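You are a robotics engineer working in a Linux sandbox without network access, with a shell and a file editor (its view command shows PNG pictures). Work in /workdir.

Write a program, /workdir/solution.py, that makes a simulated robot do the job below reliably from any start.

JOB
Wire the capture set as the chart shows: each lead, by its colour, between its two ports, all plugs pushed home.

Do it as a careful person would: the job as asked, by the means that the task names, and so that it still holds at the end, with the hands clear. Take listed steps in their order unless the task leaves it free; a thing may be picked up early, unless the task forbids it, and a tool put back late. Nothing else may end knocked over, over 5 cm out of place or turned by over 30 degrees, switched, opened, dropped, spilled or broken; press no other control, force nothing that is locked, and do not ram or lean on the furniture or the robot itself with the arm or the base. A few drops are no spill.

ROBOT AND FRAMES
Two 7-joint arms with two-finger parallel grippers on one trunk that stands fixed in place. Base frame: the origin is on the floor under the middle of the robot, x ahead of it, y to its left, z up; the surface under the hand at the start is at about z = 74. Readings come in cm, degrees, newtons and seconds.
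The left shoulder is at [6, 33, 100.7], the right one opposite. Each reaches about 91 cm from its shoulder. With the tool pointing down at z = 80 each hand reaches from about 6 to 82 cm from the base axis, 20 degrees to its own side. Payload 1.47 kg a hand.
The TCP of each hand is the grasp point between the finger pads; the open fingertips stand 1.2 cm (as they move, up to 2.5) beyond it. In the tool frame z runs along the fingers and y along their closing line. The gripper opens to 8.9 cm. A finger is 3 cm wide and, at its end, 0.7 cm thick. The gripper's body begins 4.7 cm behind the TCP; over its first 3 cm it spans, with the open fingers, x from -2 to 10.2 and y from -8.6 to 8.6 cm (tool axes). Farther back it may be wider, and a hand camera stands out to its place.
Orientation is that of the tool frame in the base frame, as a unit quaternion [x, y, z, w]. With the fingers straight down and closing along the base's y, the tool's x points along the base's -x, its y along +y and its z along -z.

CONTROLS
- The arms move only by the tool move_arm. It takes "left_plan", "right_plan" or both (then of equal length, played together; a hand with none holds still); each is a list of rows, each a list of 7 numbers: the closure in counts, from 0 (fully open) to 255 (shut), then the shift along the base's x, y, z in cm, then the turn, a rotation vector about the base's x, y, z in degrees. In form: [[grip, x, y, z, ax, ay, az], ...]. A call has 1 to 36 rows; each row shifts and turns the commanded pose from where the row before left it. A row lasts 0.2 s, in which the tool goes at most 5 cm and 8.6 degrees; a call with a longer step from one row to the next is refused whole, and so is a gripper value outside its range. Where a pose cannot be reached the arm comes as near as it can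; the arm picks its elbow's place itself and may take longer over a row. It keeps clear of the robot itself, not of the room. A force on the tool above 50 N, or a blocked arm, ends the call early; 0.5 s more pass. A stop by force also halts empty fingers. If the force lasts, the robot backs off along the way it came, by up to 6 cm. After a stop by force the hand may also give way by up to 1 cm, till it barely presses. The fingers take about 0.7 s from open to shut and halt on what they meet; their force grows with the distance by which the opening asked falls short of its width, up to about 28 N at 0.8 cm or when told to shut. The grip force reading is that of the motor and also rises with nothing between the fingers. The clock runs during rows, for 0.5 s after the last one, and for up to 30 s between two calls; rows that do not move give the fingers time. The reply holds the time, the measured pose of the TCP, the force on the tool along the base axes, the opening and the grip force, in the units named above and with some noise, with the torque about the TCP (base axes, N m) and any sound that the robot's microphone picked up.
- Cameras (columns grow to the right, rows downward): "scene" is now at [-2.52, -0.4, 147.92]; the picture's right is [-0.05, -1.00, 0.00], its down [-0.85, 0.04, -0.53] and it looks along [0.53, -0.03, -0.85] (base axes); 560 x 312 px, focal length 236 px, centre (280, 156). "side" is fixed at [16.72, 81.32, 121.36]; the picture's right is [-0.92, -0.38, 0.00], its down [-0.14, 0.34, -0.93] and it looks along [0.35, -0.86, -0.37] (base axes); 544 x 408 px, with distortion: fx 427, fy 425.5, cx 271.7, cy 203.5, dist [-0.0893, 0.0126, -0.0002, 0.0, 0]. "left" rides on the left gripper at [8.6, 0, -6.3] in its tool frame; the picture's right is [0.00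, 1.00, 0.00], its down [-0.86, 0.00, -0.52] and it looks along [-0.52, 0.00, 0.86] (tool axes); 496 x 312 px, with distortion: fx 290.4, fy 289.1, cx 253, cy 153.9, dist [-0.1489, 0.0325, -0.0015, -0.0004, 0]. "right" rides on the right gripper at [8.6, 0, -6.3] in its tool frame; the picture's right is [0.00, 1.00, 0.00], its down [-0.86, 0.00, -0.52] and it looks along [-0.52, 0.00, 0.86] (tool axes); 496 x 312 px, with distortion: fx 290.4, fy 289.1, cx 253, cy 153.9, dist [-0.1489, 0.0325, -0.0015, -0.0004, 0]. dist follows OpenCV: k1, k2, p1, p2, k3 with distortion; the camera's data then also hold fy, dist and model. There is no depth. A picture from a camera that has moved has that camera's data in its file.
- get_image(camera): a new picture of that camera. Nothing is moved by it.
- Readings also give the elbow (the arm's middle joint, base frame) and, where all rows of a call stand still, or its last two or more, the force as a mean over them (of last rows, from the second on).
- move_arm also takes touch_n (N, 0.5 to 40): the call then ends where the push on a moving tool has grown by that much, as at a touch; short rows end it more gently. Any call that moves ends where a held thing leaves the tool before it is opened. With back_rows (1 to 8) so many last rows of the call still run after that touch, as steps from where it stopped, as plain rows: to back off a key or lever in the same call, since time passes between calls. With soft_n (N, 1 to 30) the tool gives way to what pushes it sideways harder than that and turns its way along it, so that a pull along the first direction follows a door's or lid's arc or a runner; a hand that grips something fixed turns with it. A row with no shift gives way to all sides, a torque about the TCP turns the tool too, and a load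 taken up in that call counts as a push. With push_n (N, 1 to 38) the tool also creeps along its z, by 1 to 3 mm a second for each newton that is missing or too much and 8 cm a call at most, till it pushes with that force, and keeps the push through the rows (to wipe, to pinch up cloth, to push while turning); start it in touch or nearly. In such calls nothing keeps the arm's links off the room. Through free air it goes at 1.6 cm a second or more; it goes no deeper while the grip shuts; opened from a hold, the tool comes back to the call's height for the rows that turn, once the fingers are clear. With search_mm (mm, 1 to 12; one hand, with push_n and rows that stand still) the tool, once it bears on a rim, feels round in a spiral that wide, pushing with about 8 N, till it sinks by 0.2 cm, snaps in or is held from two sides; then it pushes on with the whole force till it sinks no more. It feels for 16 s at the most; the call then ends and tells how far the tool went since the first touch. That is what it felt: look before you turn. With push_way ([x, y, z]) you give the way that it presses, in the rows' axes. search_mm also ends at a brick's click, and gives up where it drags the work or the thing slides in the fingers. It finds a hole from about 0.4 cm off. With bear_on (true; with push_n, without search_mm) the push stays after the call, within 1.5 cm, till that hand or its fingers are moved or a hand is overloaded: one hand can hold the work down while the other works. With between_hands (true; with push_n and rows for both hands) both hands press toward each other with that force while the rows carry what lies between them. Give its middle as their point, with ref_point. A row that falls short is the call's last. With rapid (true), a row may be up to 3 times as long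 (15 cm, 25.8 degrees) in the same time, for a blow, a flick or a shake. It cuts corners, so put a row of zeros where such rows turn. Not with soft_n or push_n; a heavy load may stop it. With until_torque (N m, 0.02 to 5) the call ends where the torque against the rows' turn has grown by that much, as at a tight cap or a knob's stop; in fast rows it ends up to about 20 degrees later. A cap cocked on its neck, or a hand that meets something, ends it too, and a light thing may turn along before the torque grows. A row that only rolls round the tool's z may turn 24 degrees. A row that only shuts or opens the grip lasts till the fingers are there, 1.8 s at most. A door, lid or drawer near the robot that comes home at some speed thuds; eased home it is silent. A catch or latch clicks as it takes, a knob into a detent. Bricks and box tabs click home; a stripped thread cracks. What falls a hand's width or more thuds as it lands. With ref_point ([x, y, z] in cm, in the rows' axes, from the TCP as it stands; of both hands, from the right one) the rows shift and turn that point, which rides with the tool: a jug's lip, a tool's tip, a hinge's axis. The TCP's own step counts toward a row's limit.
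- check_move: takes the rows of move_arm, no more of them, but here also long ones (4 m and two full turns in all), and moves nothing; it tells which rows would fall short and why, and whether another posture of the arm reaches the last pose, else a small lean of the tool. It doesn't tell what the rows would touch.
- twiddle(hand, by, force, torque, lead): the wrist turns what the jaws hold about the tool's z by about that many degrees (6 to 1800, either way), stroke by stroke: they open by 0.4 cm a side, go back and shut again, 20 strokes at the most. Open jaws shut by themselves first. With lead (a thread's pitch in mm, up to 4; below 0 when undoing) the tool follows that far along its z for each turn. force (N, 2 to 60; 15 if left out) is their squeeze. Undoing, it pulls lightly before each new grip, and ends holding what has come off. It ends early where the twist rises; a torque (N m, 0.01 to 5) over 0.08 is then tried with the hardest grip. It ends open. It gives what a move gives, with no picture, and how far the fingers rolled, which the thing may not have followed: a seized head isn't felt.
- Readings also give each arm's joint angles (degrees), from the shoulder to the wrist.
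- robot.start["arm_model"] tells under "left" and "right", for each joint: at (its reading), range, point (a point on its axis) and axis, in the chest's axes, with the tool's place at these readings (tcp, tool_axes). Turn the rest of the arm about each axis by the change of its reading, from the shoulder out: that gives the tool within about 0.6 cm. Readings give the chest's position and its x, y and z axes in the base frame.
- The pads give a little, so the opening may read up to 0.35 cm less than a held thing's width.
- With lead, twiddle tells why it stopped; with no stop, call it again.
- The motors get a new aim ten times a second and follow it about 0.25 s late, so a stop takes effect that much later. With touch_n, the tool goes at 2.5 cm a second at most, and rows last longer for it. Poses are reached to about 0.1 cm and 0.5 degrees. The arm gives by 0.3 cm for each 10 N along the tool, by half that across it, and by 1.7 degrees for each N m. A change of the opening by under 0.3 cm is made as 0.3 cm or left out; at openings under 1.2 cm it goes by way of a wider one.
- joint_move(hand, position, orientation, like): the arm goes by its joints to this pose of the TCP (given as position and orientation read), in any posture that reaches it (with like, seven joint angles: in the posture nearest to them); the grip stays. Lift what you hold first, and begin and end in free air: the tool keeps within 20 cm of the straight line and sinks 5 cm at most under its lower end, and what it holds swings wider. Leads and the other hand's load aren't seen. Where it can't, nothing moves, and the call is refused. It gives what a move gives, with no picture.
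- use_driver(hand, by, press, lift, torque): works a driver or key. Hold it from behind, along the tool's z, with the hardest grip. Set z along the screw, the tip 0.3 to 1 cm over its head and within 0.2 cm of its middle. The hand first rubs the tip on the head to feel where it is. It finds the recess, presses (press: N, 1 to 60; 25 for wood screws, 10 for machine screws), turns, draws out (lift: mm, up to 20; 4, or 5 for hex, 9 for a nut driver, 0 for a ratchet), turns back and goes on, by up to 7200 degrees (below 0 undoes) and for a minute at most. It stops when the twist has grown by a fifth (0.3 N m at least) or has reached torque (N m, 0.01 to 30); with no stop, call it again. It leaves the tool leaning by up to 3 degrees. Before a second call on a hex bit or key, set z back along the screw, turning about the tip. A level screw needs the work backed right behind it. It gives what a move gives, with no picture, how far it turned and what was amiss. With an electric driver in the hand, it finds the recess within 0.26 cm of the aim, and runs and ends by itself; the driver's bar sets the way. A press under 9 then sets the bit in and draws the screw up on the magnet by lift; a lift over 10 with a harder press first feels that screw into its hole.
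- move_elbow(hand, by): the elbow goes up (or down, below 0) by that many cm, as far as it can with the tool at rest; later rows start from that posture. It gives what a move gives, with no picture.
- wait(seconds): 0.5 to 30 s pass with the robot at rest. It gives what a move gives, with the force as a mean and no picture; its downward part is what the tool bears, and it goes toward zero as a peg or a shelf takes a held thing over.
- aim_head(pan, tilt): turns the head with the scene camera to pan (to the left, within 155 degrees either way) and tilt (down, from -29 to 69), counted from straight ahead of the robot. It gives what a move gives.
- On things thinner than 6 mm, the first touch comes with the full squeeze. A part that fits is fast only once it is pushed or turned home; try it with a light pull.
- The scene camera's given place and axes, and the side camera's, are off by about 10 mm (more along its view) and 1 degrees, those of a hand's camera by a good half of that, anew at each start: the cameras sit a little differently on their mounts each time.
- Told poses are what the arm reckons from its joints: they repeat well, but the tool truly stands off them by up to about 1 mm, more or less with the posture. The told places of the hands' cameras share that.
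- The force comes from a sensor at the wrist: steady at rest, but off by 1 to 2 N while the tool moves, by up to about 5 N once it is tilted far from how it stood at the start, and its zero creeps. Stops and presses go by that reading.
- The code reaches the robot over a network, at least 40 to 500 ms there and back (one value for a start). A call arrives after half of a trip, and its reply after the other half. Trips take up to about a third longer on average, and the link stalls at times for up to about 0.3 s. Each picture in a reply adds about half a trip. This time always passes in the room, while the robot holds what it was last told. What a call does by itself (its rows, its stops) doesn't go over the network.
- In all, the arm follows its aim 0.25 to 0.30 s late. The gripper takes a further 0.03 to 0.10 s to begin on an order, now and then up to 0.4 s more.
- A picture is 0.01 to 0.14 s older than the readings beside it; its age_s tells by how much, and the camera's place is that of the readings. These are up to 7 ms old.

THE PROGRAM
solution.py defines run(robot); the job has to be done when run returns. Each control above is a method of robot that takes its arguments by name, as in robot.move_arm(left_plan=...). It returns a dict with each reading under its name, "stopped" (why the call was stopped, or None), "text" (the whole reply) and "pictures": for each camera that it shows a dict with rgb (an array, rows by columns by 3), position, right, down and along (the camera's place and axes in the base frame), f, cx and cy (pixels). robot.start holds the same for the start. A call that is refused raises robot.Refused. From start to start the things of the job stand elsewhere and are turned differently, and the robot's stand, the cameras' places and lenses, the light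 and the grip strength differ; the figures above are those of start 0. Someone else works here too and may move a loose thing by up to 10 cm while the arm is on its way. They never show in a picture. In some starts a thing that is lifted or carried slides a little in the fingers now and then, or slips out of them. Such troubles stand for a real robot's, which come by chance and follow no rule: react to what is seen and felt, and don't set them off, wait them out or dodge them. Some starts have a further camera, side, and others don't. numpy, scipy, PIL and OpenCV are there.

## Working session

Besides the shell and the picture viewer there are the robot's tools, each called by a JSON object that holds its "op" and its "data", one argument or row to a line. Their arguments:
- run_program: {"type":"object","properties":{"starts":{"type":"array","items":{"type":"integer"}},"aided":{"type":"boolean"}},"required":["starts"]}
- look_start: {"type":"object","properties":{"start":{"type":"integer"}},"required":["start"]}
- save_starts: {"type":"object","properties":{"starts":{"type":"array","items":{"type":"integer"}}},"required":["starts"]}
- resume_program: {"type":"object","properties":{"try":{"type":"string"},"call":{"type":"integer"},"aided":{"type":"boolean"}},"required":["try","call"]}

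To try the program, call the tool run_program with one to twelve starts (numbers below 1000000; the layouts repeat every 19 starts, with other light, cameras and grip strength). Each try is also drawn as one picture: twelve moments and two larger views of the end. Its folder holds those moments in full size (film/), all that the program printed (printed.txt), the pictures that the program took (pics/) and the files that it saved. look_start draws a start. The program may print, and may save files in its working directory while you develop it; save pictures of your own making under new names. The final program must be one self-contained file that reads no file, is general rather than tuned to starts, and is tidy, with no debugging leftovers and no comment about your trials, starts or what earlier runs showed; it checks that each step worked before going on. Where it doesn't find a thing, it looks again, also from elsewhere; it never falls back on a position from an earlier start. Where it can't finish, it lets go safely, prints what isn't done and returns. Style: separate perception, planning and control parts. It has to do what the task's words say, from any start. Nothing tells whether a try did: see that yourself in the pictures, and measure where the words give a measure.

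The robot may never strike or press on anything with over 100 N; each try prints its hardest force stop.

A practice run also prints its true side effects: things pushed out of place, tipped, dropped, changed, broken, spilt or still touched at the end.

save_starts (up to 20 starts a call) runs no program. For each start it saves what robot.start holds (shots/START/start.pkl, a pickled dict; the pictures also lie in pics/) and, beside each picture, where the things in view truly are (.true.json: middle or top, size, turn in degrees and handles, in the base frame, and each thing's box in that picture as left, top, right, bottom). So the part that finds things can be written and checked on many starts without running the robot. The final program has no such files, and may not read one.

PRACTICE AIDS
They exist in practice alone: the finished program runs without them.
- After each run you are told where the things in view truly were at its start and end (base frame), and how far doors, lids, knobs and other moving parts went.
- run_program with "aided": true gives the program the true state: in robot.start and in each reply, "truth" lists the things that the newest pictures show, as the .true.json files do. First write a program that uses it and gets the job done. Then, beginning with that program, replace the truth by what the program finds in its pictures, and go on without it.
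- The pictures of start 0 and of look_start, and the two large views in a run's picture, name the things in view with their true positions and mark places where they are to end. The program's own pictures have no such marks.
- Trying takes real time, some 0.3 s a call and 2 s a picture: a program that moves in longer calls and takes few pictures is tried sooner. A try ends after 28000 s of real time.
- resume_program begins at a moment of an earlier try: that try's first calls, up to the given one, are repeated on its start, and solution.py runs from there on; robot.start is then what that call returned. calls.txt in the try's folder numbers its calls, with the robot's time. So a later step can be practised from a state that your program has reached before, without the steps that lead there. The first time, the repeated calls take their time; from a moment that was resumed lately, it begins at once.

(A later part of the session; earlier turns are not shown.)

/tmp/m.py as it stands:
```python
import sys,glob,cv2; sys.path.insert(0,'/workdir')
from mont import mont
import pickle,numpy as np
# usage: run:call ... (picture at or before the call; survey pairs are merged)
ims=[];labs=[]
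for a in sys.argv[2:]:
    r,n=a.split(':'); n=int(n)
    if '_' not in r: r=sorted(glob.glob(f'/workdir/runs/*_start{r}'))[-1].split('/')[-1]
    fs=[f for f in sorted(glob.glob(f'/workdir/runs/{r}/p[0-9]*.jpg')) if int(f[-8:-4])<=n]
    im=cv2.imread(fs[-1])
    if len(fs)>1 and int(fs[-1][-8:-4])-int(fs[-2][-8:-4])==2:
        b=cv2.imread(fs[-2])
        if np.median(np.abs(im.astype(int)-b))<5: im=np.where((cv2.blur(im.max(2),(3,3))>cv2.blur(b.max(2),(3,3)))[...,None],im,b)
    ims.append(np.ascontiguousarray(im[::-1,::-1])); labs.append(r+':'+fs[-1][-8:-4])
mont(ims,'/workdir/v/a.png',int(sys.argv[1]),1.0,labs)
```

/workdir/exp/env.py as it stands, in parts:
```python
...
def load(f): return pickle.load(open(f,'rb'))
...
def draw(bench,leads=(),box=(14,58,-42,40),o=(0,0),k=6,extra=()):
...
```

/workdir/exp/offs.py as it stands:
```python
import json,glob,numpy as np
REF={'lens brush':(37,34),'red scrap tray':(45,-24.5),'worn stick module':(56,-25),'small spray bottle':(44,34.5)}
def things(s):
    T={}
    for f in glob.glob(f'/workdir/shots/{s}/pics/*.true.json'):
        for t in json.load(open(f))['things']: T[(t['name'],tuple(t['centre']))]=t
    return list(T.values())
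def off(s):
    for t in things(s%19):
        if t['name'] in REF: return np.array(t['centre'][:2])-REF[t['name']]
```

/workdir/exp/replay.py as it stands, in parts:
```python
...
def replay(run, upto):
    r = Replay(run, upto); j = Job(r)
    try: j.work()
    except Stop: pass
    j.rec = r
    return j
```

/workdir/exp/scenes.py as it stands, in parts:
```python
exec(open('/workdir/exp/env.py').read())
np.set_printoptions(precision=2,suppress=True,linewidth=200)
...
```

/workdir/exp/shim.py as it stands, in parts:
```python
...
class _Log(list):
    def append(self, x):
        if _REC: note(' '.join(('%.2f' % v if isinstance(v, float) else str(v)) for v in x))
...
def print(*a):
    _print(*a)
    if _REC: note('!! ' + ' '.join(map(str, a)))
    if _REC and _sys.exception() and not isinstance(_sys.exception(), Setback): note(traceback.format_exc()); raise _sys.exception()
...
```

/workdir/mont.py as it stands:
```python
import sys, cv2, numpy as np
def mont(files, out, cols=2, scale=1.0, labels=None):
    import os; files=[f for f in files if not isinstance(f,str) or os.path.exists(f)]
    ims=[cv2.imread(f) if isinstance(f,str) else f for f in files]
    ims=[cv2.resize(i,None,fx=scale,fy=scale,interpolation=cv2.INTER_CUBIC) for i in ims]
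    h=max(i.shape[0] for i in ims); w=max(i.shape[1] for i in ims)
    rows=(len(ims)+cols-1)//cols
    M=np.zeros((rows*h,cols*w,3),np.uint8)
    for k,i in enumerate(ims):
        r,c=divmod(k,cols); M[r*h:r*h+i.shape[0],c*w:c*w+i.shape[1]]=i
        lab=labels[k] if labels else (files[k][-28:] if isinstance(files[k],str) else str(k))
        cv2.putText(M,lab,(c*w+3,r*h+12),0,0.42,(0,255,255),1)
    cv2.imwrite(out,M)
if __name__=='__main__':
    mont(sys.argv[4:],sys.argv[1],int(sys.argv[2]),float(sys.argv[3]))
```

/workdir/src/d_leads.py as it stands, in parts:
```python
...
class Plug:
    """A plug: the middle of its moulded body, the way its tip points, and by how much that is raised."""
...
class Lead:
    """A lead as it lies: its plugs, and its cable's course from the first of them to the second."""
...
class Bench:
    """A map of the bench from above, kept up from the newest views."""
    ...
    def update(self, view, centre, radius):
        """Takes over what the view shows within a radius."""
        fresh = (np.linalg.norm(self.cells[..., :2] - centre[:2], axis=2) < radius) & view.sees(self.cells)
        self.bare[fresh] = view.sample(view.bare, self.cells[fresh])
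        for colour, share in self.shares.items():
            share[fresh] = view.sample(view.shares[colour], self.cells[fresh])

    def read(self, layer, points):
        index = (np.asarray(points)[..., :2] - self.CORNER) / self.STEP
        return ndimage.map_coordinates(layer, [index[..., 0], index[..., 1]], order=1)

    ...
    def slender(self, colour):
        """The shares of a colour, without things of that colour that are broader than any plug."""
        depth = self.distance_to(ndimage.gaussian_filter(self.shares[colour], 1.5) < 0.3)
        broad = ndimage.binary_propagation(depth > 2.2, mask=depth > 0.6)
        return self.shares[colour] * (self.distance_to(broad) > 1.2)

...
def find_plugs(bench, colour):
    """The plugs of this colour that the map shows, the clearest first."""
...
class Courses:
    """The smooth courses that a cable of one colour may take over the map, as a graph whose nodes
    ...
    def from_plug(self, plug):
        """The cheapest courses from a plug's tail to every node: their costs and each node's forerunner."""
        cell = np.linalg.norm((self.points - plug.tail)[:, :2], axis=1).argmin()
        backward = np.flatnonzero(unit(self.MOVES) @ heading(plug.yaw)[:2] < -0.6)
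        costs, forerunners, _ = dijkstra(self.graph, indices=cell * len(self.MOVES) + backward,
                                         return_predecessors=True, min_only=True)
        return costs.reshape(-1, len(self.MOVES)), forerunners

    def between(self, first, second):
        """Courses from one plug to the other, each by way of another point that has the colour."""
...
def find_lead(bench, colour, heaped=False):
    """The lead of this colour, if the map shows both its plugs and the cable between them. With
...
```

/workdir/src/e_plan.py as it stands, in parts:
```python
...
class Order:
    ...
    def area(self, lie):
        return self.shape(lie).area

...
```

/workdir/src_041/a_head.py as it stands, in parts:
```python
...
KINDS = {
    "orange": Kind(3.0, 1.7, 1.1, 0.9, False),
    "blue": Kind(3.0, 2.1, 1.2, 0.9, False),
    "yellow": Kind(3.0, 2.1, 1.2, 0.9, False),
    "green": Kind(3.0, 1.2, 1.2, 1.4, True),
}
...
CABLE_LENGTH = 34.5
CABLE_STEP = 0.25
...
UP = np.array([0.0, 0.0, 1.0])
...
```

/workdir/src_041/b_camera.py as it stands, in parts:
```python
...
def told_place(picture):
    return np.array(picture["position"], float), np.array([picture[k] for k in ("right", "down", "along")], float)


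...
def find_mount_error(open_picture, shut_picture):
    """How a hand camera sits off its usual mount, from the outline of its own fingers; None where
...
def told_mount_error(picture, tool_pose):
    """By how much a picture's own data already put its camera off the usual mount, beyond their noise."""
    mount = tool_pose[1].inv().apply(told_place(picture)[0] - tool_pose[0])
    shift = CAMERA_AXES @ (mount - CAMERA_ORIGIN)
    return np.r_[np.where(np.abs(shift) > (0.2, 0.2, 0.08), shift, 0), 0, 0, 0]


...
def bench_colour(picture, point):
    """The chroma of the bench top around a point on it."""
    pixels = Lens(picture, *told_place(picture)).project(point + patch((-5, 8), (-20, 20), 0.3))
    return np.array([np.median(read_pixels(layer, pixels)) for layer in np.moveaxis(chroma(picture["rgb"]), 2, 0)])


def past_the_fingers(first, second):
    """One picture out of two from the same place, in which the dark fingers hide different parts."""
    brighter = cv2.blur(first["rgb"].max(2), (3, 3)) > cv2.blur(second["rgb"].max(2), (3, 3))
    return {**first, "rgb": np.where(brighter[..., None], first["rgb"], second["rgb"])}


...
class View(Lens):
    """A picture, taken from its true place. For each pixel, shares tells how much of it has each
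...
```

View /workdir/v/a.png

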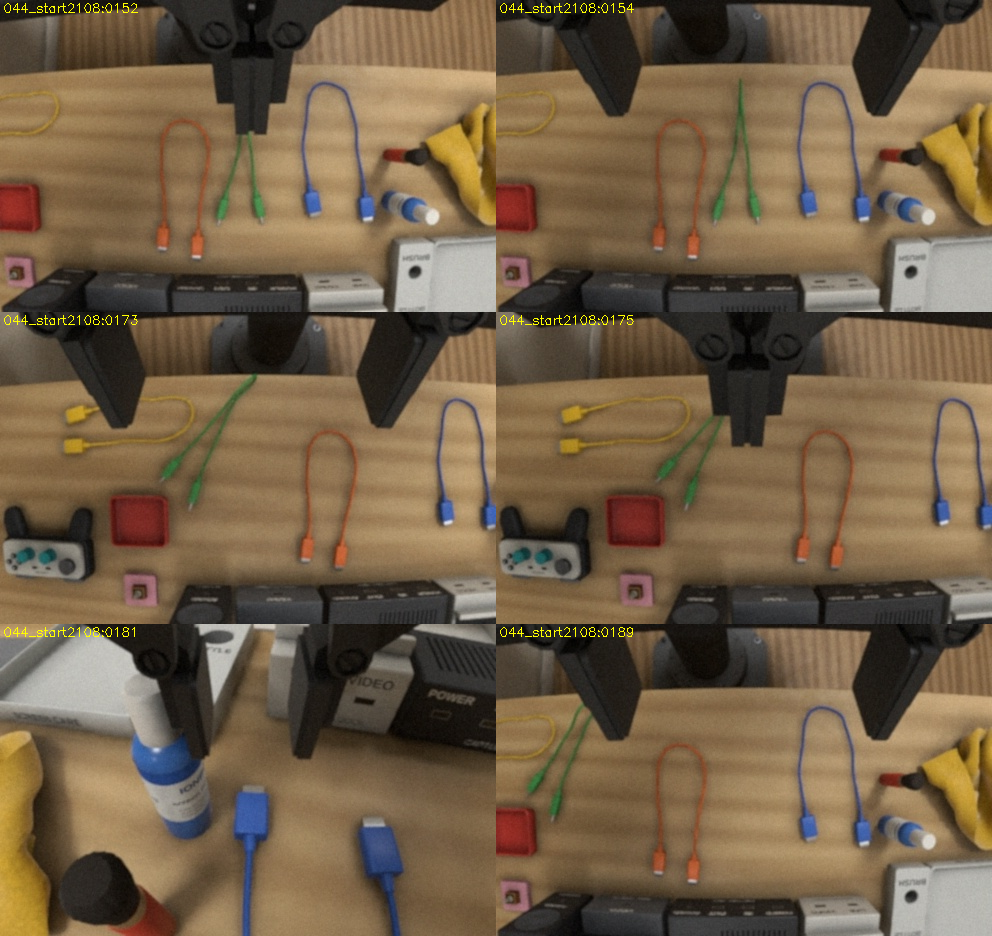

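```bash
cd /workdir && cat exp/replay.py; echo ------; cat exp/snap.py; echo -----; cat exp/surveys.py; echo ----; cat exp/shim.py | cut -c1-200; cat exp/env.py
```

```text
class Stop(BaseException): pass
class Replay:
    class Refused(Exception): pass
    def __init__(s, run, upto):
        s.start, s.calls = load(f'/workdir/runs/{run}/record.pkl'); s.k = 0; s.upto = upto
    def __getattr__(s, name):
        def call(**kw):
            if s.k >= min(s.upto, len(s.calls)): raise Stop
            n, k, r = s.calls[s.k]
            if n != name: print('diverged at', s.k + 1, n, name); raise Stop
            s.k += 1
            if isinstance(r, str): raise s.Refused(r)
            return r
        return call
def replay(run, upto):
    r = Replay(run, upto); j = Job(r)
    try: j.work()
    except Stop: pass
    j.rec = r
    return j
------
# usage: snap.py SRC RUN CALL -> /workdir/exp/state.pkl : the Job at the last step boundary at or before CALL
import sys,types,glob,pickle,copy
sys.path[:0]=['/workdir/exp','/workdir']
src,run,upto=sys.argv[1],sys.argv[2],int(sys.argv[3])
old=types.ModuleType('old'); sys.modules['old']=old; O=old.__dict__
for _f in sorted(glob.glob(f'/workdir/{src}/[a-y]_*.py')): exec(compile(open(_f).read(),_f,'exec'),O)
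O.update(DEBUG=[],_show=lambda l:'',load=lambda f:pickle.load(open(f,'rb'))); exec(open('/workdir/exp/replay.py').read(),O)
R=O['Replay'](run,upto); j=O['Job'](R); step=O['Job'].step; last=[None]
def st(self):
    for a in self.scene.hands.arms: a.robot=None
    last[0]=(R.k,pickle.dumps(self))
    for a in self.scene.hands.arms: a.robot=R
    step(self)
O['Job'].step=st
try: j.work()
except O['Stop']: pass
open('/workdir/exp/state.pkl','wb').write(last[0][1]); print('resume at call',last[0][0])
-----
import sys,re,glob,os; sys.path.insert(0,'/workdir')
from mont import mont
import cv2
run,a,b=sys.argv[1],int(sys.argv[2]),int(sys.argv[3])
ims=[];lab=[]
L=open(f'/workdir/runs/{run}/notes.txt').read().splitlines()
for i,l in enumerate(L):
    w=l.split()
    if len(w)>2 and w[2]=='survey' and a<=int(w[0])<=b:
        n=int(w[0]); P=[cv2.imread(f'/workdir/runs/{run}/p{k:04d}.jpg') for k in (n,n-2) if os.path.exists(f'/workdir/runs/{run}/p{k:04d}.jpg')]
        im=P[0] if len(P)<2 else cv2.max(*P)
        nx=next((x.split('== ')[1] for x in L[i:] if '== ' in x),'')
        ims.append(im); lab.append(f'{n} {nx[:34]}')
mont(ims,'/workdir/v/a.png',4,labels=lab)
----


# ---------------------------------------------------------------- development shim
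import sys as _sys, pickle, traceback, time as _time
np.set_printoptions(precision=2, suppress=True, linewidth=200)
MOST_STEPS = 40
MOST_SETBACKS_IN_A_ROW = 6
class _Log(list):
    def append(self, x):
        if _REC: note(' '.join(('%.2f' % v if isinstance(v, float) else str(v)) for v in x))
    def extend(self, xs):
        for x in xs: self.append(x)
_REC = None
DEBUG = _Log()
def _show(l):
    c, a = l
    return c[0].upper() if a == WIRED else (c[0] + '@%d,%d,%d' % (*a.point[:2].round(), a.yaw) if isinstance(a, Site) else c[0] + '~%d,%d' % (a.turn, a.shift[0]))
def note(text):
    _REC.notes.append('%4d %6.1f %s' % (len(_REC.calls), _REC.clock, text)); open('notes.txt', 'a').write(_REC.notes[-1] + '\n')
class Recorder:
    def __init__(s, robot):
        s.robot = robot; s.start = robot.start; s.Refused = robot.Refused; s.calls = []; s.notes = []; s.clock = 0; s.truth = None; s.npic = 0
    def __getattr__(s, name):
        def call(**kw):
            try: r = getattr(s.robot, name)(**kw)
            except s.Refused as e:
                s.calls.append((name, kw, str(e))); note('REFUSED %s %s' % (name, e)); raise
            s.calls.append((name, kw, r)); s.clock = r.get('clock', s.clock)
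            if r.get('stopped') and not ({'touch_n', 'push_n'} & set(kw)): note('STOP %s' % r['stopped'])
            if r.get('heard') and 'push_n' not in kw: note('HEARD %s' % r['heard'])
            if name == 'get_image':
                s.truth = r.get('truth'); cv2.imwrite('p%04d.jpg' % len(s.calls), r['pictures'][kw['camera']]['rgb'][..., ::-1])
            return r
        return call
def _truth(colour):
    return [(np.round(np.array(t['centre']) - heading(t['yaw'] + 90) * KINDS[colour].tip / 2, 2).tolist(), wrap(t['yaw'] + 90), t['tilt']) for t in _REC.truth or [] if t['name'] == colour + ' plug']
def _wrap(cls, name, before=None, after=None):
    f = getattr(cls, name)
    def g(self, *a, **k):
        if before: before(self, *a)
        r = f(self, *a, **k)
        if after: after(self, r, *a)
        return r
    setattr(cls, name, g)
def _wrapf(name, before=None, after=None):
    f = globals()[name]
    def g(*a, **k):
        if before: before(*a)
        r = f(*a, **k)
        if after: after(r, *a)
        return r
    globals()[name] = g
_wrap(Scene, 'get_bearings', after=lambda j, r: note('face %.2f table %.2f z %.2f y %s' % (j.face, j.bench.height, j.row[0].place[2], np.array([p.place[1] for p in j.row]))))
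_wrapf('move_lead', before=lambda j, l, m, w: note('== MOVE %s' % _show((l.colour, m))))
_wrapf('unplug', before=lambda j, c, p: note('== UNPLUG %s %.1f' % (c, p.place[1])))
_wrapf('plug_in', before=lambda j, l, p, port: note('== PLUG %s %s %s -> %.1f' % (l.colour, p.centre[:2], p.yaw, port.place[1])))
_wrapf('inspect', before=lambda j: note('== INSPECT'))
_wrap(Scene, 'survey', after=lambda j, r, *a: note('survey ' + ' '.join('%s:%s' % (c[0], [np.r_[p.centre[:2], p.yaw].round().astype(int).tolist() for p in l.plugs]) for c, l in j.leads.items())))
_print = print
def print(*a):
    _print(*a)
    if _REC: note('!! ' + ' '.join(map(str, a)))
    if _REC and _sys.exception() and not isinstance(_sys.exception(), Setback): note(traceback.format_exc()); raise _sys.exception()
_run = run
def run(robot):
    global _REC
    _REC = Recorder(robot)
    try: _run(_REC)
    except Exception:
        note(traceback.format_exc()); _print(traceback.format_exc()[-600:])
    finally:
        pickle.dump((robot.start, _REC.calls), open('record.pkl', 'wb')); _print('end', _REC.clock, len(_REC.calls))
import sys,glob,pickle,os,time; sys.path[:0]=['/workdir/exp','/workdir']
from mont import mont
from offs import off
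def load(f): return pickle.load(open(f,'rb'))
for _f in sorted(glob.glob('/workdir/'+os.environ.get('SRC','src')+'/[a-y]_*.py')): exec(compile(open(_f).read(),_f,'exec'))
S9=[2,3,4,5,6,7,8,10,11,12,14,17]
def told_mount(s,h):
    st=load(f'/workdir/shots/{s}/start.pkl'); o,a=told_place(st['pictures'][h]); R=Rotation.from_quat(st[h+'_orientation'])
    return R.inv().apply(o-st[h+'_position']),R.inv().apply(a)
DEBUG=[]
COL={'orange':(0,110,255),'yellow':(0,255,255),'green':(0,255,0),'blue':(255,120,0)}
def draw(bench,leads=(),box=(14,58,-42,40),o=(0,0),k=6,extra=()):
    y,x=np.meshgrid(np.arange(box[3],box[2],-1/k)+o[1],np.arange(box[1],box[0],-1/k)+o[0]); G=np.dstack([x,y])
    im=sum(bench.read(bench.shares[c],G)[...,None]*COL[c] for c in COL)*.8+bench.read(bench.clutter([l for l in leads if l])*1.,G)[...,None]*60
    im=np.clip(im,0,255).astype(np.uint8)
    P=lambda p:np.round(np.c_[(box[3]+o[1]-np.atleast_2d(p)[:,1])*k,(box[1]+o[0]-np.atleast_2d(p)[:,0])*k]).astype(np.int32)
    for l in leads:
        if l is None: continue
        cv2.polylines(im,[P(l.cable)],False,(255,255,255),1); cv2.circle(im,tuple(P(l.cable[len(l.cable)//2])[0].tolist()),3,(255,0,255),-1)
        for p in l.plugs: cv2.arrowedLine(im,tuple(P(p.tail)[0].tolist()),tuple(P(p.centre+3*heading(p.yaw))[0].tolist()),(255,255,255),1)
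    for pts,c in extra: cv2.polylines(im,[P(pts)],True,c,1)
    return im
PY=np.array([28.45,23.6,17.5,13.3,9.1,4.9,-4.3,-14.5]); CH={'orange':[0,2],'blue':[1,3],'yellow':[4,6],'green':[5,7]}
def _show(l):
    c, a = l
    return c[0].upper() if a == WIRED else (c[0] + '@%d,%d,%d' % (*a.point[:2].round(), a.yaw) if isinstance(a, Site) else c[0] + '~%d,%d' % (a.turn, a.shift[0]))
```

```bash
cd /workdir && cat > /tmp/r1.py <<'E'
exec(open('/workdir/exp/env.py').read()); exec(open('/workdir/exp/replay.py').read())
j=replay('044_start2108',154)
b=j.scene.bench
pickle.dump({k:getattr(b,k) for k in ('shares','bare','height','front')},open('/tmp/b2108.pkl','wb'))
ps=find_plugs(b,'blue')
for p in ps: print(p.centre.round(1),p.yaw)
l=find_lead(b,'blue')
im=draw(b,[l],box=(26,62,10,46),k=14)
cv2.imwrite('/workdir/v/a.png',im)
E
time python3 /tmp/r1.py
```

```text
[50.  30.6 74.5] 12
[49.1 22.3 74.5] 12
[50.2 37.1 74.5] -72
real	0m56.390s
user	0m57.018s
sys	0m0.457s
```

View /workdir/v/a.png

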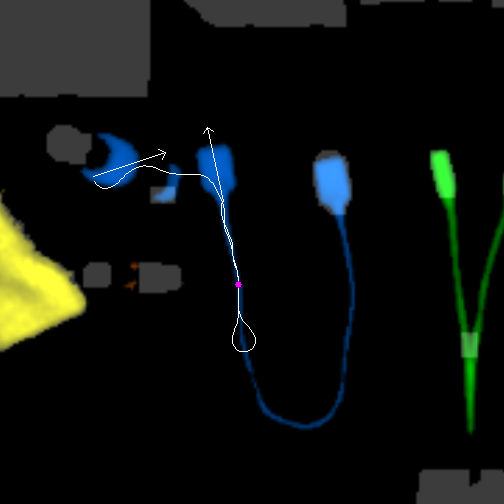

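```bash
cd /workdir && ls -d runs/*/record.pkl | sed 's/runs.//; s/_start.*//' | sort | uniq -c | tail -20; cat src/b_camera.py | sed -n 1,170p; df -h /workdir | tail -1
```

```text
      3 020
      1 021
      1 022
      1 023
     12 024
      1 025
     12 026
     12 027
     12 032
      1 033
     12 034
      1 035
      1 036
      1 037
      1 038
     12 039
     12 040
      1 042
      1 043
     12 044
# ======================================================================================
# Perception: cameras
# ======================================================================================


class Lens:
    """A camera at a place: maps points to pixels."""

    def __init__(self, picture, origin, axes):
        self.origin, self.axes = origin, axes
        self.focal = np.array([picture["f"], picture.get("fy", picture["f"])], float)
        self.centre = np.array([picture["cx"], picture["cy"]], float)
        self.distortion = np.array(picture.get("dist", np.zeros(5)), float)

    def project(self, points):
        local = (np.asarray(points, float) - self.origin) @ self.axes.T
        depth = np.maximum(local[..., 2], 1e-3)
        x, y = local[..., 0] / depth, local[..., 1] / depth
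        r2 = np.minimum(x * x + y * y, 2.0)
        k1, k2, p1, p2, k3 = self.distortion
        radial = 1 + r2 * (k1 + r2 * (k2 + r2 * k3))
        u = x * radial + 2 * p1 * x * y + p2 * (r2 + 2 * x * x)
        v = y * radial + p1 * (r2 + 2 * y * y) + 2 * p2 * x * y
        return np.stack([u, v], -1) * self.focal + self.centre


def told_place(picture):
    return np.array(picture["position"], float), np.array([picture[k] for k in ("right", "down", "along")], float)


def remounted(origin, axes, error):
    """A camera's place after a mount error: a shift and a turn, both in the camera's axes."""
    return origin + error[:3] @ axes, Rotation.from_rotvec(error[3:], degrees=True).as_matrix().T @ axes


def read_pixels(image, pixels):
    return ndimage.map_coordinates(image, [pixels[..., 1], pixels[..., 0]], order=1)


def finger_outline(shut):
    """Points on the fingers' outline as the hand camera sees it, in tool axes, with the edge's
    direction and the direction out of the finger at each."""
    edges = [((1.605, 0.33, 0.0), (1.605, 0.57, 0.0), (0, 0, 1), 4),
             ((1.605, 0.69, -0.2), (1.61, 0.69, -0.85), (0, 1, 0), 6),
             ((0.805, 1.39, -1.31), (0.82, 1.39, -2.91), (0, 1, 0), 8)]
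    if shut:
        edges += [((0.8, 0.9, -0.91), (0.8, 1.2, -0.91), (0, 0, 1), 4)]
        tip = np.array([0, -0.087, 2.24])
    else:
        edges += [((1.06, 0, 0.115), (-0.94, 0, 0.1), (0, -1, 0), 8),
                  ((-1.47, 0, -0.43), (-1.46, 0, -2.03), (0, -1, 0), 8)]
        tip = np.array([0.01, FULLY_OPEN / 2 + 0.038, 1.035])
    points = np.vstack([np.linspace(a, b, n) + tip for a, b, _, n in edges])
    along = np.vstack([np.tile(np.subtract(b, a), (n, 1)) for a, b, _, n in edges])
    outward = np.vstack([np.tile(way, (n, 1)) for _, _, way, n in edges])
    return [np.vstack([part, part * [1, -1, 1]]) for part in (points, along, outward)]


def nearest_edge(image, pixels, normals, reach):
    """Where the image brightens most steeply along each normal."""
    steps = np.arange(-reach, reach + 0.01, 0.25)
    slope = np.gradient(read_pixels(image, pixels[:, None] + steps[:, None] * normals[:, None]), axis=1)
    near_peak = np.abs(steps - steps[slope.argmax(1)][:, None]) < 2.5
    weight = np.clip(slope - slope.max(1, keepdims=True) / 2, 0, None) * near_peak + 1e-9
    return pixels + normals * ((weight * steps).sum(1) / weight.sum(1))[:, None]


def find_mount_error(open_picture, shut_picture):
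    """How a hand camera sits off its usual mount, from the outline of its own fingers; None where
    the outline was not found."""
    pictures, outlines = (open_picture, shut_picture), (finger_outline(shut=False), finger_outline(shut=True))
    images = [cv2.GaussianBlur(p["rgb"].max(2).astype(float), (0, 0), 0.8) for p in pictures]

    def drawn(guess):
        lens = Lens(open_picture, *remounted(CAMERA_ORIGIN, CAMERA_AXES, guess[:6]))
        for points, along, outward in outlines:
            pixels = lens.project(points)
            normals = unit(lens.project(points + 0.01 * along) - pixels)[:, ::-1] * [1, -1]
            normals *= np.sign(((lens.project(points + 0.01 * outward) - pixels) * normals).sum(1))[:, None]
            yield pixels + guess[6] * normals, normals

    shifts = np.mgrid[-50:51:2, -50:51:2].reshape(2, -1).T[:, None]

    def best_shift(depth):
        contrast = 0
        for image, (pixels, normals) in zip(images, drawn(np.array([0, 0, depth, 0, 0, 0, 0]))):
            outer, inner = (np.log(10 + read_pixels(image, pixels + shifts + k * normals)) for k in (3, -3))
            contrast = contrast + np.clip(outer - inner, 0, 0.5).sum(1)
        sideways = -shifts[contrast.argmax(), 0] * (np.linalg.norm(CAMERA_ORIGIN) - depth) / open_picture["f"]
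        return contrast.max(), [*sideways, depth, 0, 0, 0, 0]

    guess = np.array(max(best_shift(depth) for depth in np.arange(-2, 3.1, 0.25))[1])
    for reach in (10, 8, 6, 3, 3):
        edges = [(nearest_edge(image, pixels, normals, reach), normals)
                 for image, (pixels, normals) in zip(images, drawn(guess))]

        def misses(trial):
            offsets = [((pixels - edge) * normals).sum(1) for (pixels, _), (edge, normals) in zip(drawn(trial), edges)]
            return np.concatenate(offsets + [trial * [0.2, 0.2, 0.2, 0.3, 0.3, 0.3, reach / 10]])

        fit = least_squares(misses, guess, loss="cauchy", f_scale=reach / 12)
        guess = fit.x
    return guess[:6] if np.median(np.abs(fit.fun)) < 0.4 else None


def told_mount_error(picture, tool_pose):
    """By how much a picture's own data already put its camera off the usual mount, beyond their noise."""
    mount = tool_pose[1].inv().apply(told_place(picture)[0] - tool_pose[0])
    shift = CAMERA_AXES @ (mount - CAMERA_ORIGIN)
    return np.r_[np.where(np.abs(shift) > (0.2, 0.2, 0.08), shift, 0), 0, 0, 0]


def chroma(rgb):
    """Two colour ratios that do not change with brightness."""
    level = np.log(cv2.GaussianBlur(rgb.astype(np.float32), (0, 0), 0.6) + 6)
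    return np.dstack([level[..., 0] - level[..., 1], level[..., 1] - level[..., 2]])


def bench_colour(picture, point):
    """The chroma of the bench top around a point on it."""
    pixels = Lens(picture, *told_place(picture)).project(point + patch((-5, 8), (-20, 20), 0.3))
    return np.array([np.median(read_pixels(layer, pixels)) for layer in np.moveaxis(chroma(picture["rgb"]), 2, 0)])


def past_the_fingers(first, second):
    """One picture out of two from the same place, in which the dark fingers hide different parts."""
    brighter = cv2.blur(first["rgb"].max(2), (3, 3)) > cv2.blur(second["rgb"].max(2), (3, 3))
    return {**first, "rgb": np.where(brighter[..., None], first["rgb"], second["rgb"])}


LEAD_TINTS = {  # lowest and highest hue, faintest and full strength, all counted from the bench top's colour
    "orange": (4, 52, 0.2, 0.5),
    "yellow": (72, 110, 0.24, 0.75),
    "green": (125, 190, 0.22, 0.8),
    "blue": (222, 265, 0.5, 1.05),
}


class View(Lens):
    """A picture, taken from its true place. For each pixel, shares tells how much of it has each
    lead's colour, and bare whether it shows the bench top."""

    def __init__(self, picture, mount_error, bench_chroma):
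        super().__init__(picture, *remounted(*told_place(picture), mount_error))
        self.rgb = picture["rgb"]
        self.level = np.log(self.rgb.mean(2, dtype=np.float32) + 10)
        tint = chroma(self.rgb) - bench_chroma
        strength = np.linalg.norm(tint, axis=2)
        hue = np.degrees(np.arctan2(tint[..., 1], tint[..., 0])) % 360
        lit = self.rgb.max(2) > 0.35 * np.percentile(self.rgb.max(2), 70)
        red = ndimage.binary_dilation((tint[..., 0] > 0.68) & ((hue < 18) | (hue > 300)), iterations=3)
        self.bare = (strength < 0.2) * 1.0
        tinted = strength * (lit & ~red)
        self.shares = {colour: np.minimum(tinted / full, 1) * ((tinted > faint) & (hue > low) & (hue < high))
                       for colour, (low, high, faint, full) in LEAD_TINTS.items()}

    def sample(self, image, points):
        return read_pixels(image, self.project(points))

    def sees(self, points, margin=4):
        pixels = self.project(points)
        return ((pixels > margin) & (pixels < np.array(self.rgb.shape[1::-1]) - 1 - margin)).all(-1)


/dev/vda        252G   12G   70G  14% /
```

```bash
mkdir -p /workdir/exp/maps && cd /workdir && cat > exp/mkmaps.py <<'E'
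exec(open('/workdir/exp/env.py').read())
import re
def maps(run):
    start,calls=load(f'/workdir/runs/{run}/record.pkl')
    notes=open(f'/workdir/runs/{run}/notes.txt').read().splitlines()
    surveys={int(l.split()[0]):re.findall(r'([obyg]):\[\[',l) for l in notes if l.split()[2:3]==['survey']}
    moves={int(l.split()[0]):l.split()[4][0].lower() for l in notes if l.split()[2:3]==['=='] and l.split()[3] in('MOVE','PLUG')}
    h=[float(l.split()[5]) for l in notes if l.split()[2:3]==['face']][0]
    b=Bench(h); cal={}; out=[]
    for k,(n,kw,r) in enumerate(calls,1):
        if n=='get_image' and k>2 and calls[k-3][0]=='get_image' and calls[k-3][1]==kw:
            s=kw['camera']; r0=calls[k-3][2]; g0,g1=r0[s+'_finger_gap'],r[s+'_finger_gap']
            if abs(g0-g1)>7:
                o,c=(r0,r) if g0>g1 else (r,r0); o,c=o['pictures'][s],c['pictures'][s]
                pose=np.array(r[s+'_position']),Rotation.from_quat(r[s+'_orientation'])
                if s not in cal:
                    e=find_mount_error(o,c)
                    if e is not None: cal[s]=e-told_mount_error(o,pose),bench_colour(past_the_fingers(o,c),pose[0]-UP*34)
                else:
                    place=told_place(o)[0]; b.update(View(past_the_fingers(o,c),*cal[s]),place,0.85*(place[2]-h))
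        if k in surveys:
            out.append((k,surveys[k],h,{c:(255*v).round().astype(np.uint8) for c,v in b.shares.items()},(255*b.bare).astype(np.uint8)))
        if k in moves:
            for c in KINDS:
                if c[0]==moves[k]: b.shares[c][:]=0
    import gzip; pickle.dump(out,gzip.open(f'/workdir/exp/maps/{run}.pkl.gz','wb',compresslevel=1)); print(run,len(out),flush=True)
for run in sys.argv[1:]: maps(run)
E
export OMP_NUM_THREADS=1 OPENBLAS_NUM_THREADS=1
time (ls -d runs/0{27,32,34,39,40,44}_start* | xargs -n1 basename | xargs -P2 -n6 python3 exp/mkmaps.py > /tmp/mk.log 2>&1); tail -5 /tmp/mk.log; awk '{s+=$2} END{print s}' /tmp/mk.log
```

```text
                             ~~~~^^^^^
  File "/workdir/exp/mkmaps.py", line 12, in maps
    s=kw['camera']; r0=calls[k-3][2]; g0,g1=r0[s+'_finger_gap'],r[s+'_finger_gap']
                                            ~~^^^^^^^^^^^^^^^^^
KeyError: 'left_finger_gap'
0
real	0m4.383s
user	0m6.669s
sys	0m1.276s
```

```bash
cd /workdir && sed -i "s/s=kw\['camera'\]; r0=calls\[k-3\]\[2\]; g0,g1=r0\[s+'_finger_gap'\],r\[s+'_finger_gap'\]/s=kw['camera']; r0=calls[k-3][2]; last=lambda i:next(c[2] for c in calls[i::-1] if not isinstance(c[2],str) and s+'_finger_gap' in c[2]); q=last(k-1); g0,g1=last(k-3)[s+'_finger_gap'],q[s+'_finger_gap']/; s/pose=np.array(r\[s+'_position'\]),Rotation.from_quat(r\[s+'_orientation'\])/pose=np.array(q[s+'_position']),Rotation.from_quat(q[s+'_orientation'])/" exp/mkmaps.py
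export OMP_NUM_THREADS=1 OPENBLAS_NUM_THREADS=1
time (ls -d runs/0{27,32,34,39,40,44}_start* | xargs -n1 basename | xargs -P2 -n6 python3 exp/mkmaps.py > /tmp/mk.log 2>&1); tail -5 /tmp/mk.log; awk '{s+=$2} END{print s}' /tmp/mk.log
```

```text
044_start2097 16
044_start2104 14
044_start2098 18
044_start2106 17
044_start2108 11
1173
real	1m57.710s
user	3m22.450s
sys	0m20.738s
```

```bash
cd /workdir && cat > exp/cands.py <<'E'
exec(open('/workdir/exp/env.py').read())
import gzip
def bench_of(m):
    k,cols,h,sh,bare=m; b=Bench(h); b.shares={c:v/255. for c,v in sh.items()}; b.bare=bare/255.; return b
def cands(bench,colour):
    plugs=find_plugs(bench,colour)[:5]
    if len(plugs)<2: return []
    courses=Courses(bench,colour); coloured=bench.shares[colour]>0.2; out=[]
    own=bench.slender(colour); pts=bench.cells[coloured][:,:2]
    W={s:(own/np.maximum(ndimage.gaussian_filter(own,s/bench.STEP),0.1))[coloured] for s in (0.4,0.6)}
    for (first,a),(second,b) in itertools.combinations([(p,courses.from_plug(p)) for p in plugs],2):
        for cable in courses.between(a,b):
            d=bench.read(courses.doubt,cable); doubt,misfit=d.mean(),abs(len(cable)*CABLE_STEP-CABLE_LENGTH)
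            if doubt>0.45 or misfit>7: continue
            lead=Lead(colour,[first,second],cable); away=cKDTree(lead.area[:,:2]).query(pts)[0]; A=bench.STEP**2
            f=dict(doubt=doubt,misfit=misfit,old=bench.shares[colour][coloured][(away>0.6)&(away<6)].sum()*A,whole=own[coloured][away>0.6].sum()*A,
                   w4=W[0.4][away>0.6].sum()*A,w6=W[0.6][away>0.6].sum()*A,nplugs=len(plugs))
            out.append((f,[(p.centre,p.yaw) for p in lead.plugs],cable.astype(np.float32)))
    return out
if __name__=='__main__':
  for run in sys.argv[1:]:
    res=[]; seen={}
    for m in pickle.load(gzip.open(f'/workdir/exp/maps/{run}.pkl.gz')):
        b=bench_of(m)
        for c in KINDS:
            if c[0] in m[1]: res.append((m[0],c,cands(b,c)))
    pickle.dump(res,open(f'/workdir/exp/maps/{run}.cands','wb')); print(run,len(res),flush=True)
E
export OMP_NUM_THREADS=1 OPENBLAS_NUM_THREADS=1
time (ls -d runs/0{44,40,39,34,32,27}_start* | xargs -n1 basename | timeout 560 xargs -P2 -n3 python3 exp/cands.py > /tmp/cd.log 2>&1); tail -3 /tmp/cd.log; wc -l /tmp/cd.log
```

```text
044_start2104 38
044_start2106 43
044_start2108 44
72 /tmp/cd.log
real	6m31.271s
user	12m5.876s
sys	0m2.700s
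```

```bash
cd /workdir && cat > exp/cmp.py <<'E'
exec(open('/workdir/exp/env.py').read())
import gzip
R=[(os.path.basename(f)[:-6],*r) for f in sorted(glob.glob('/workdir/exp/maps/*.cands')) for r in load(f) if r[2]]
print(len(R))
def pick(cs,key,w): return min(range(len(cs)),key=lambda i:10*cs[i][0]['doubt']+0.3*cs[i][0]['misfit']+w*cs[i][0][key])
def differ(a,b):
    pa,pb=(sorted(tuple(p[0][:2].round(1)) for p in x[1]) for x in (a,b))
    d=max(cKDTree(a[2]).query(b[2])[0].max(),cKDTree(b[2]).query(a[2])[0].max())
    mid=np.linalg.norm(a[2][len(a[2])//2]-b[2][len(b[2])//2])
    return pa!=pb or d>1 or mid>1.2
D={}
for key,w in (('whole',1),('w4',0.3),('w4',0.5),('w6',0.2),('w6',0.35),('w6',0.6)):
    D[key,w]=[(run,k,c,pick(cs,'old',1),pick(cs,key,w)) for run,k,c,cs in R if differ(cs[pick(cs,'old',1)],cs[pick(cs,key,w)])]
    print(key,w,len(D[key,w]),[(d[0][:3]+d[0][9:],d[1],d[2][0]) for d in D[key,w]])
pickle.dump((R,D),open('/tmp/cmp.pkl','wb'))
E
python3 exp/cmp.py
```

```text
3260
whole 1 7 [('0442108', 154, 'b'), ('0442108', 175, 'b'), ('0442108', 189, 'b'), ('0442108', 211, 'b'), ('0442108', 225, 'b'), ('0442108', 239, 'b'), ('0442108', 253, 'b')]
w4 0.3 8 [('02770', 58, 'b'), ('0442108', 154, 'b'), ('0442108', 175, 'b'), ('0442108', 189, 'b'), ('0442108', 211, 'b'), ('0442108', 225, 'b'), ('0442108', 239, 'b'), ('0442108', 253, 'b')]
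w4 0.5 9 [('02770', 58, 'b'), ('0402054', 51, 'b'), ('0442108', 154, 'b'), ('0442108', 175, 'b'), ('0442108', 189, 'b'), ('0442108', 211, 'b'), ('0442108', 225, 'b'), ('0442108', 239, 'b'), ('0442108', 253, 'b')]
w6 0.2 8 [('02770', 58, 'b'), ('0442108', 154, 'b'), ('0442108', 175, 'b'), ('0442108', 189, 'b'), ('0442108', 211, 'b'), ('0442108', 225, 'b'), ('0442108', 239, 'b'), ('0442108', 253, 'b')]
w6 0.35 9 [('02770', 58, 'b'), ('0402054', 51, 'b'), ('0442108', 154, 'b'), ('0442108', 175, 'b'), ('0442108', 189, 'b'), ('0442108', 211, 'b'), ('0442108', 225, 'b'), ('0442108', 239, 'b'), ('0442108', 253, 'b')]
w6 0.6 9 [('02770', 58, 'b'), ('0402054', 51, 'b'), ('0442108', 154, 'b'), ('0442108', 175, 'b'), ('0442108', 189, 'b'), ('0442108', 211, 'b'), ('0442108', 225, 'b'), ('0442108', 239, 'b'), ('0442108', 253, 'b')]
```

```bash
cd /workdir && cat > exp/cmp2.py <<'E'
exec(open('/workdir/exp/cands.py').read().split("if __name__")[0])
R,D=load('/tmp/cmp.pkl')
def F(c,key,w): return 10*c[0]['doubt']+0.3*c[0]['misfit']+w*c[0][key]
def P(c): return sorted(tuple(p[0][:2].round(1)) for p in c[1])
for key,w in (('old',1),('whole',1),('w4',0.3),('w4',0.5),('w6',0.35)):
    M=[]
    for run,k,c,cs in R:
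        b=min(cs,key=lambda x:F(x,key,w)); o=[F(x,key,w) for x in cs if P(x)!=P(b)]
        if o: M.append((round(float(min(o)-F(b,key,w)),1),run[:3]+run[9:],k,c[0]))
    print(key,w,len(M),sorted(M)[:12])
ims=[];labs=[]
for run,k,c,i,j in D['w4',0.5][:3]:
    m=[m for m in pickle.load(gzip.open(f'/workdir/exp/maps/{run}.pkl.gz')) if m[0]==k][0]; b=bench_of(m)
    cs=[r[3] for r in R if r[:3]==(run,k,c)][0]
    for n in (i,j):
        l=Lead(c,[Plug(KINDS[c],*p) for p in cs[n][1]],cs[n][2].astype(float)); x,y=l.area.mean(0)[:2].round()
        ims.append(draw(b,[l],box=(x-15,x+15,y-15,y+15),k=11)); labs.append(f'{run}:{k} '+('old' if n==i else 'new')); print(labs[-1],{a:round(float(v),2) for a,v in cs[n][0].items()})
mont(ims,'/workdir/v/a.png',2,1.0,labs)
E
python3 exp/cmp2.py
```

```text
old 1 137 [(0.2, '0321055', 462, 'y'), (0.3, '0402063', 180, 'g'), (0.4, '02768', 128, 'g'), (0.4, '0402063', 159, 'g'), (0.6, '0342028', 122, 'g'), (0.6, '0442101', 136, 'g'), (0.8, '0442108', 175, 'b'), (1.0, '0442104', 153, 'g'), (1.0, '0442108', 189, 'b'), (1.3, '02775', 157, 'b'), (1.3, '0342022', 157, 'o'), (1.3, '0442108', 154, 'b')]
whole 1 137 [(0.2, '0321055', 462, 'y'), (0.3, '0402063', 180, 'g'), (0.4, '02768', 128, 'g'), (0.4, '0402063', 159, 'g'), (0.6, '0342028', 122, 'g'), (0.6, '0442101', 136, 'g'), (1.0, '0442104', 153, 'g'), (1.3, '0342022', 157, 'o'), (1.4, '0321055', 490, 'y'), (1.4, '0442101', 85, 'g'), (1.5, '0342022', 282, 'o'), (1.6, '0342022', 217, 'o')]
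w4 0.3 137 [(0.1, '0321055', 462, 'y'), (0.4, '02768', 128, 'g'), (0.4, '0402063', 180, 'g'), (0.5, '0342028', 122, 'g'), (0.5, '0402063', 159, 'g'), (0.6, '0442101', 136, 'g'), (1.0, '0342022', 157, 'o'), (1.0, '0442104', 153, 'g'), (1.1, '0321055', 490, 'y'), (1.1, '0342022', 217, 'o'), (1.1, '0342022', 302, 'o'), (1.1, '0342022', 332, 'o')]
w4 0.5 137 [(0.1, '0321055', 462, 'y'), (0.5, '0342028', 122, 'g'), (0.6, '02768', 128, 'g'), (0.6, '0402063', 180, 'g'), (0.7, '0402063', 159, 'g'), (0.8, '0442101', 136, 'g'), (1.0, '0442104', 153, 'g'), (1.4, '0321055', 490, 'y'), (1.5, '0442090', 105, 'g'), (1.5, '0442101', 85, 'g'), (1.6, '0342022', 302, 'o'), (1.6, '0342022', 332, 'o')]
w6 0.35 137 [(0.1, '0321055', 462, 'y'), (0.5, '02768', 128, 'g'), (0.5, '0342028', 122, 'g'), (0.5, '0402063', 180, 'g'), (0.6, '0402063', 159, 'g'), (0.7, '0442101', 136, 'g'), (1.0, '0442104', 153, 'g'), (1.3, '0321055', 490, 'y'), (1.4, '0342022', 217, 'o'), (1.4, '0342022', 302, 'o'), (1.4, '0342022', 332, 'o'), (1.4, '0442101', 85, 'g')]
027_start70:58 old {'doubt': 0.44, 'misfit': 0.5, 'old': 0.38, 'whole': 6.92, 'w4': 15.61, 'w6': 17.79, 'nplugs': 3.0}
027_start70:58 new {'doubt': 0.44, 'misfit': 1.25, 'old': 0.26, 'whole': 6.8, 'w4': 14.61, 'w6': 16.62, 'nplugs': 3.0}
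040_start2054:51 old {'doubt': 0.43, 'misfit': 0.25, 'old': 2.15, 'whole': 9.45, 'w4': 28.77, 'w6': 35.29, 'nplugs': 3.0}
040_start2054:51 new {'doubt': 0.38, 'misfit': 5.5, 'old': 1.66, 'whole': 8.96, 'w4': 25.46, 'w6': 30.78, 'nplugs': 3.0}
044_start2108:154 old {'doubt': 0.34, 'misfit': 0.25, 'old': 2.83, 'whole': 12.02, 'w4': 37.24, 'w6': 48.34, 'nplugs': 3.0}
044_start2108:154 new {'doubt': 0.18, 'misfit': 0.5, 'old': 5.62, 'whole': 8.44, 'w4': 16.21, 'w6': 19.74, 'nplugs': 3.0}
```

View /workdir/v/a.png

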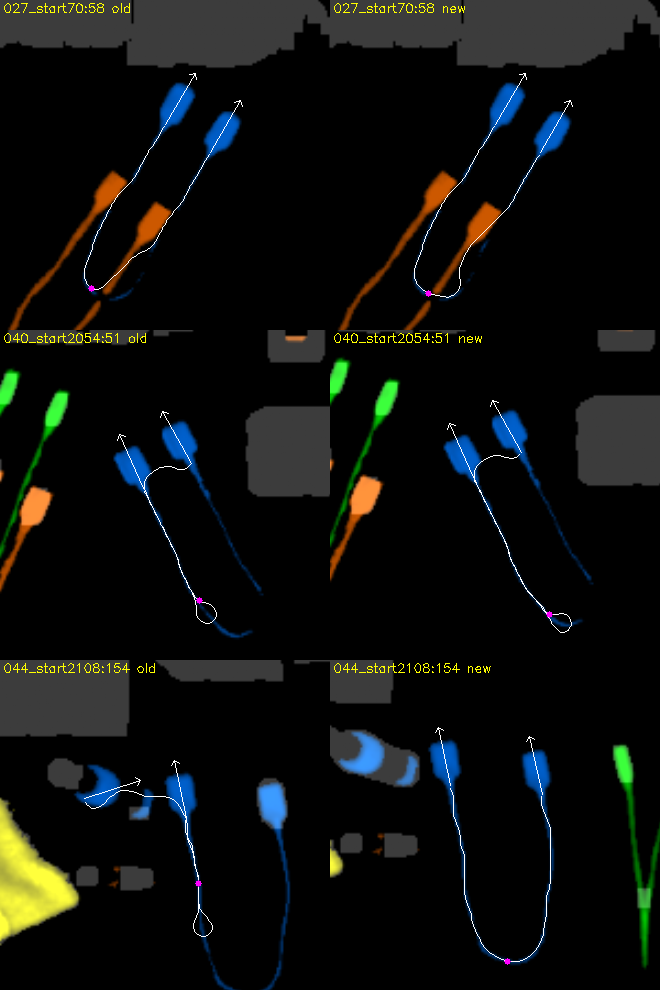

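```bash
cd /workdir && cat > exp/cmp3.py <<'E'
exec(open('/workdir/exp/cands.py').read().split("if __name__")[0])
R,D=load('/tmp/cmp.pkl')
def F(c,key,w): return 10*c[0]['doubt']+0.3*c[0]['misfit']+w*c[0][key]
for col in KINDS:
    B=[(min(cs,key=lambda x:F(x,'w4',.4))[0],run,k) for run,k,c,cs in R if c==col]
    d=np.array([b[0]['doubt'] for b in B]); m=np.array([b[0]['misfit'] for b in B])
    print(col,len(d),np.percentile(d,[5,50,90,97,99,100]).round(2),np.percentile(m,[50,90,99,100]).round(2))
    print('  ',[(run[:3]+run[9:],k,round(float(f['doubt']),2),f['misfit']) for f,run,k in sorted(B,key=lambda b:-b[0]['doubt'])[:14]])
E
python3 exp/cmp3.py; python3 /tmp/m.py 2 040_start2054:51 040_start2054:47 027_start70:58 027_start70:54
```

```text
orange 729 [0.05 0.08 0.11 0.13 0.14 0.17] [0.25 1.25 2.   2.5 ]
   [('02767', 123, 0.17, 0.25), ('02759', 217, 0.17, 0.5), ('02759', 83, 0.16, 0.5), ('02759', 128, 0.14, 0.5), ('0402063', 271, 0.14, 0.25), ('02767', 103, 0.14, 0.5), ('0342026', 88, 0.14, 0.25), ('02759', 157, 0.14, 0.25), ('0342022', 477, 0.14, 1.0), ('02765', 83, 0.14, 0.25), ('0342022', 452, 0.13, 0.25), ('0402054', 75, 0.13, 0.0), ('0442098', 83, 0.13, 0.0), ('0321063', 261, 0.13, 1.25)]
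blue 811 [0.11 0.12 0.17 0.23 0.3  0.44] [0.5  1.25 2.25 5.5 ]
   [('02770', 58, 0.44, 1.25), ('0321007', 51, 0.44, 0.0), ('0442090', 51, 0.44, 0.5), ('0402054', 51, 0.38, 5.5), ('0442104', 417, 0.34, 2.25), ('0342022', 157, 0.32, 0.25), ('0342022', 135, 0.32, 0.5), ('02770', 181, 0.31, 0.5), ('02758', 258, 0.3, 3.0), ('02770', 131, 0.28, 0.25), ('02770', 238, 0.27, 0.5), ('0402068', 283, 0.26, 0.5), ('0342024', 372, 0.24, 0.5), ('02770', 91, 0.24, 0.0)]
yellow 866 [0.08 0.1  0.12 0.14 0.16 0.2 ] [0.5  1.25 2.25 5.5 ]
   [('0442108', 56, 0.2, 0.25), ('02775', 58, 0.19, 0.25), ('0442108', 107, 0.19, 0.25), ('0321063', 56, 0.18, 0.25), ('0342032', 58, 0.17, 0.0), ('0321055', 462, 0.17, 0.5), ('0392051', 106, 0.17, 0.25), ('0402070', 106, 0.17, 0.0), ('0342018', 125, 0.17, 0.0), ('0321055', 504, 0.16, 0.5), ('0392051', 56, 0.16, 0.25), ('02775', 109, 0.16, 0.25), ('0321055', 518, 0.16, 0.5), ('0342018', 190, 0.16, 0.25)]
green 854 [0.09 0.11 0.15 0.17 0.2  0.25] [0.5  1.5  3.37 4.  ]
   [('0392041', 115, 0.25, 0.25), ('0321043', 83, 0.25, 0.75), ('0442108', 154, 0.21, 1.0), ('0392050', 83, 0.21, 0.25), ('02770', 58, 0.21, 0.5), ('02755', 83, 0.21, 0.75), ('02770', 91, 0.2, 0.5), ('0321063', 309, 0.2, 1.0), ('0321043', 58, 0.2, 1.0), ('0321063', 233, 0.2, 0.5), ('0321063', 261, 0.2, 1.0), ('0321063', 198, 0.2, 0.75), ('0321063', 213, 0.2, 0.5), ('0321063', 289, 0.2, 0.5)]
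```

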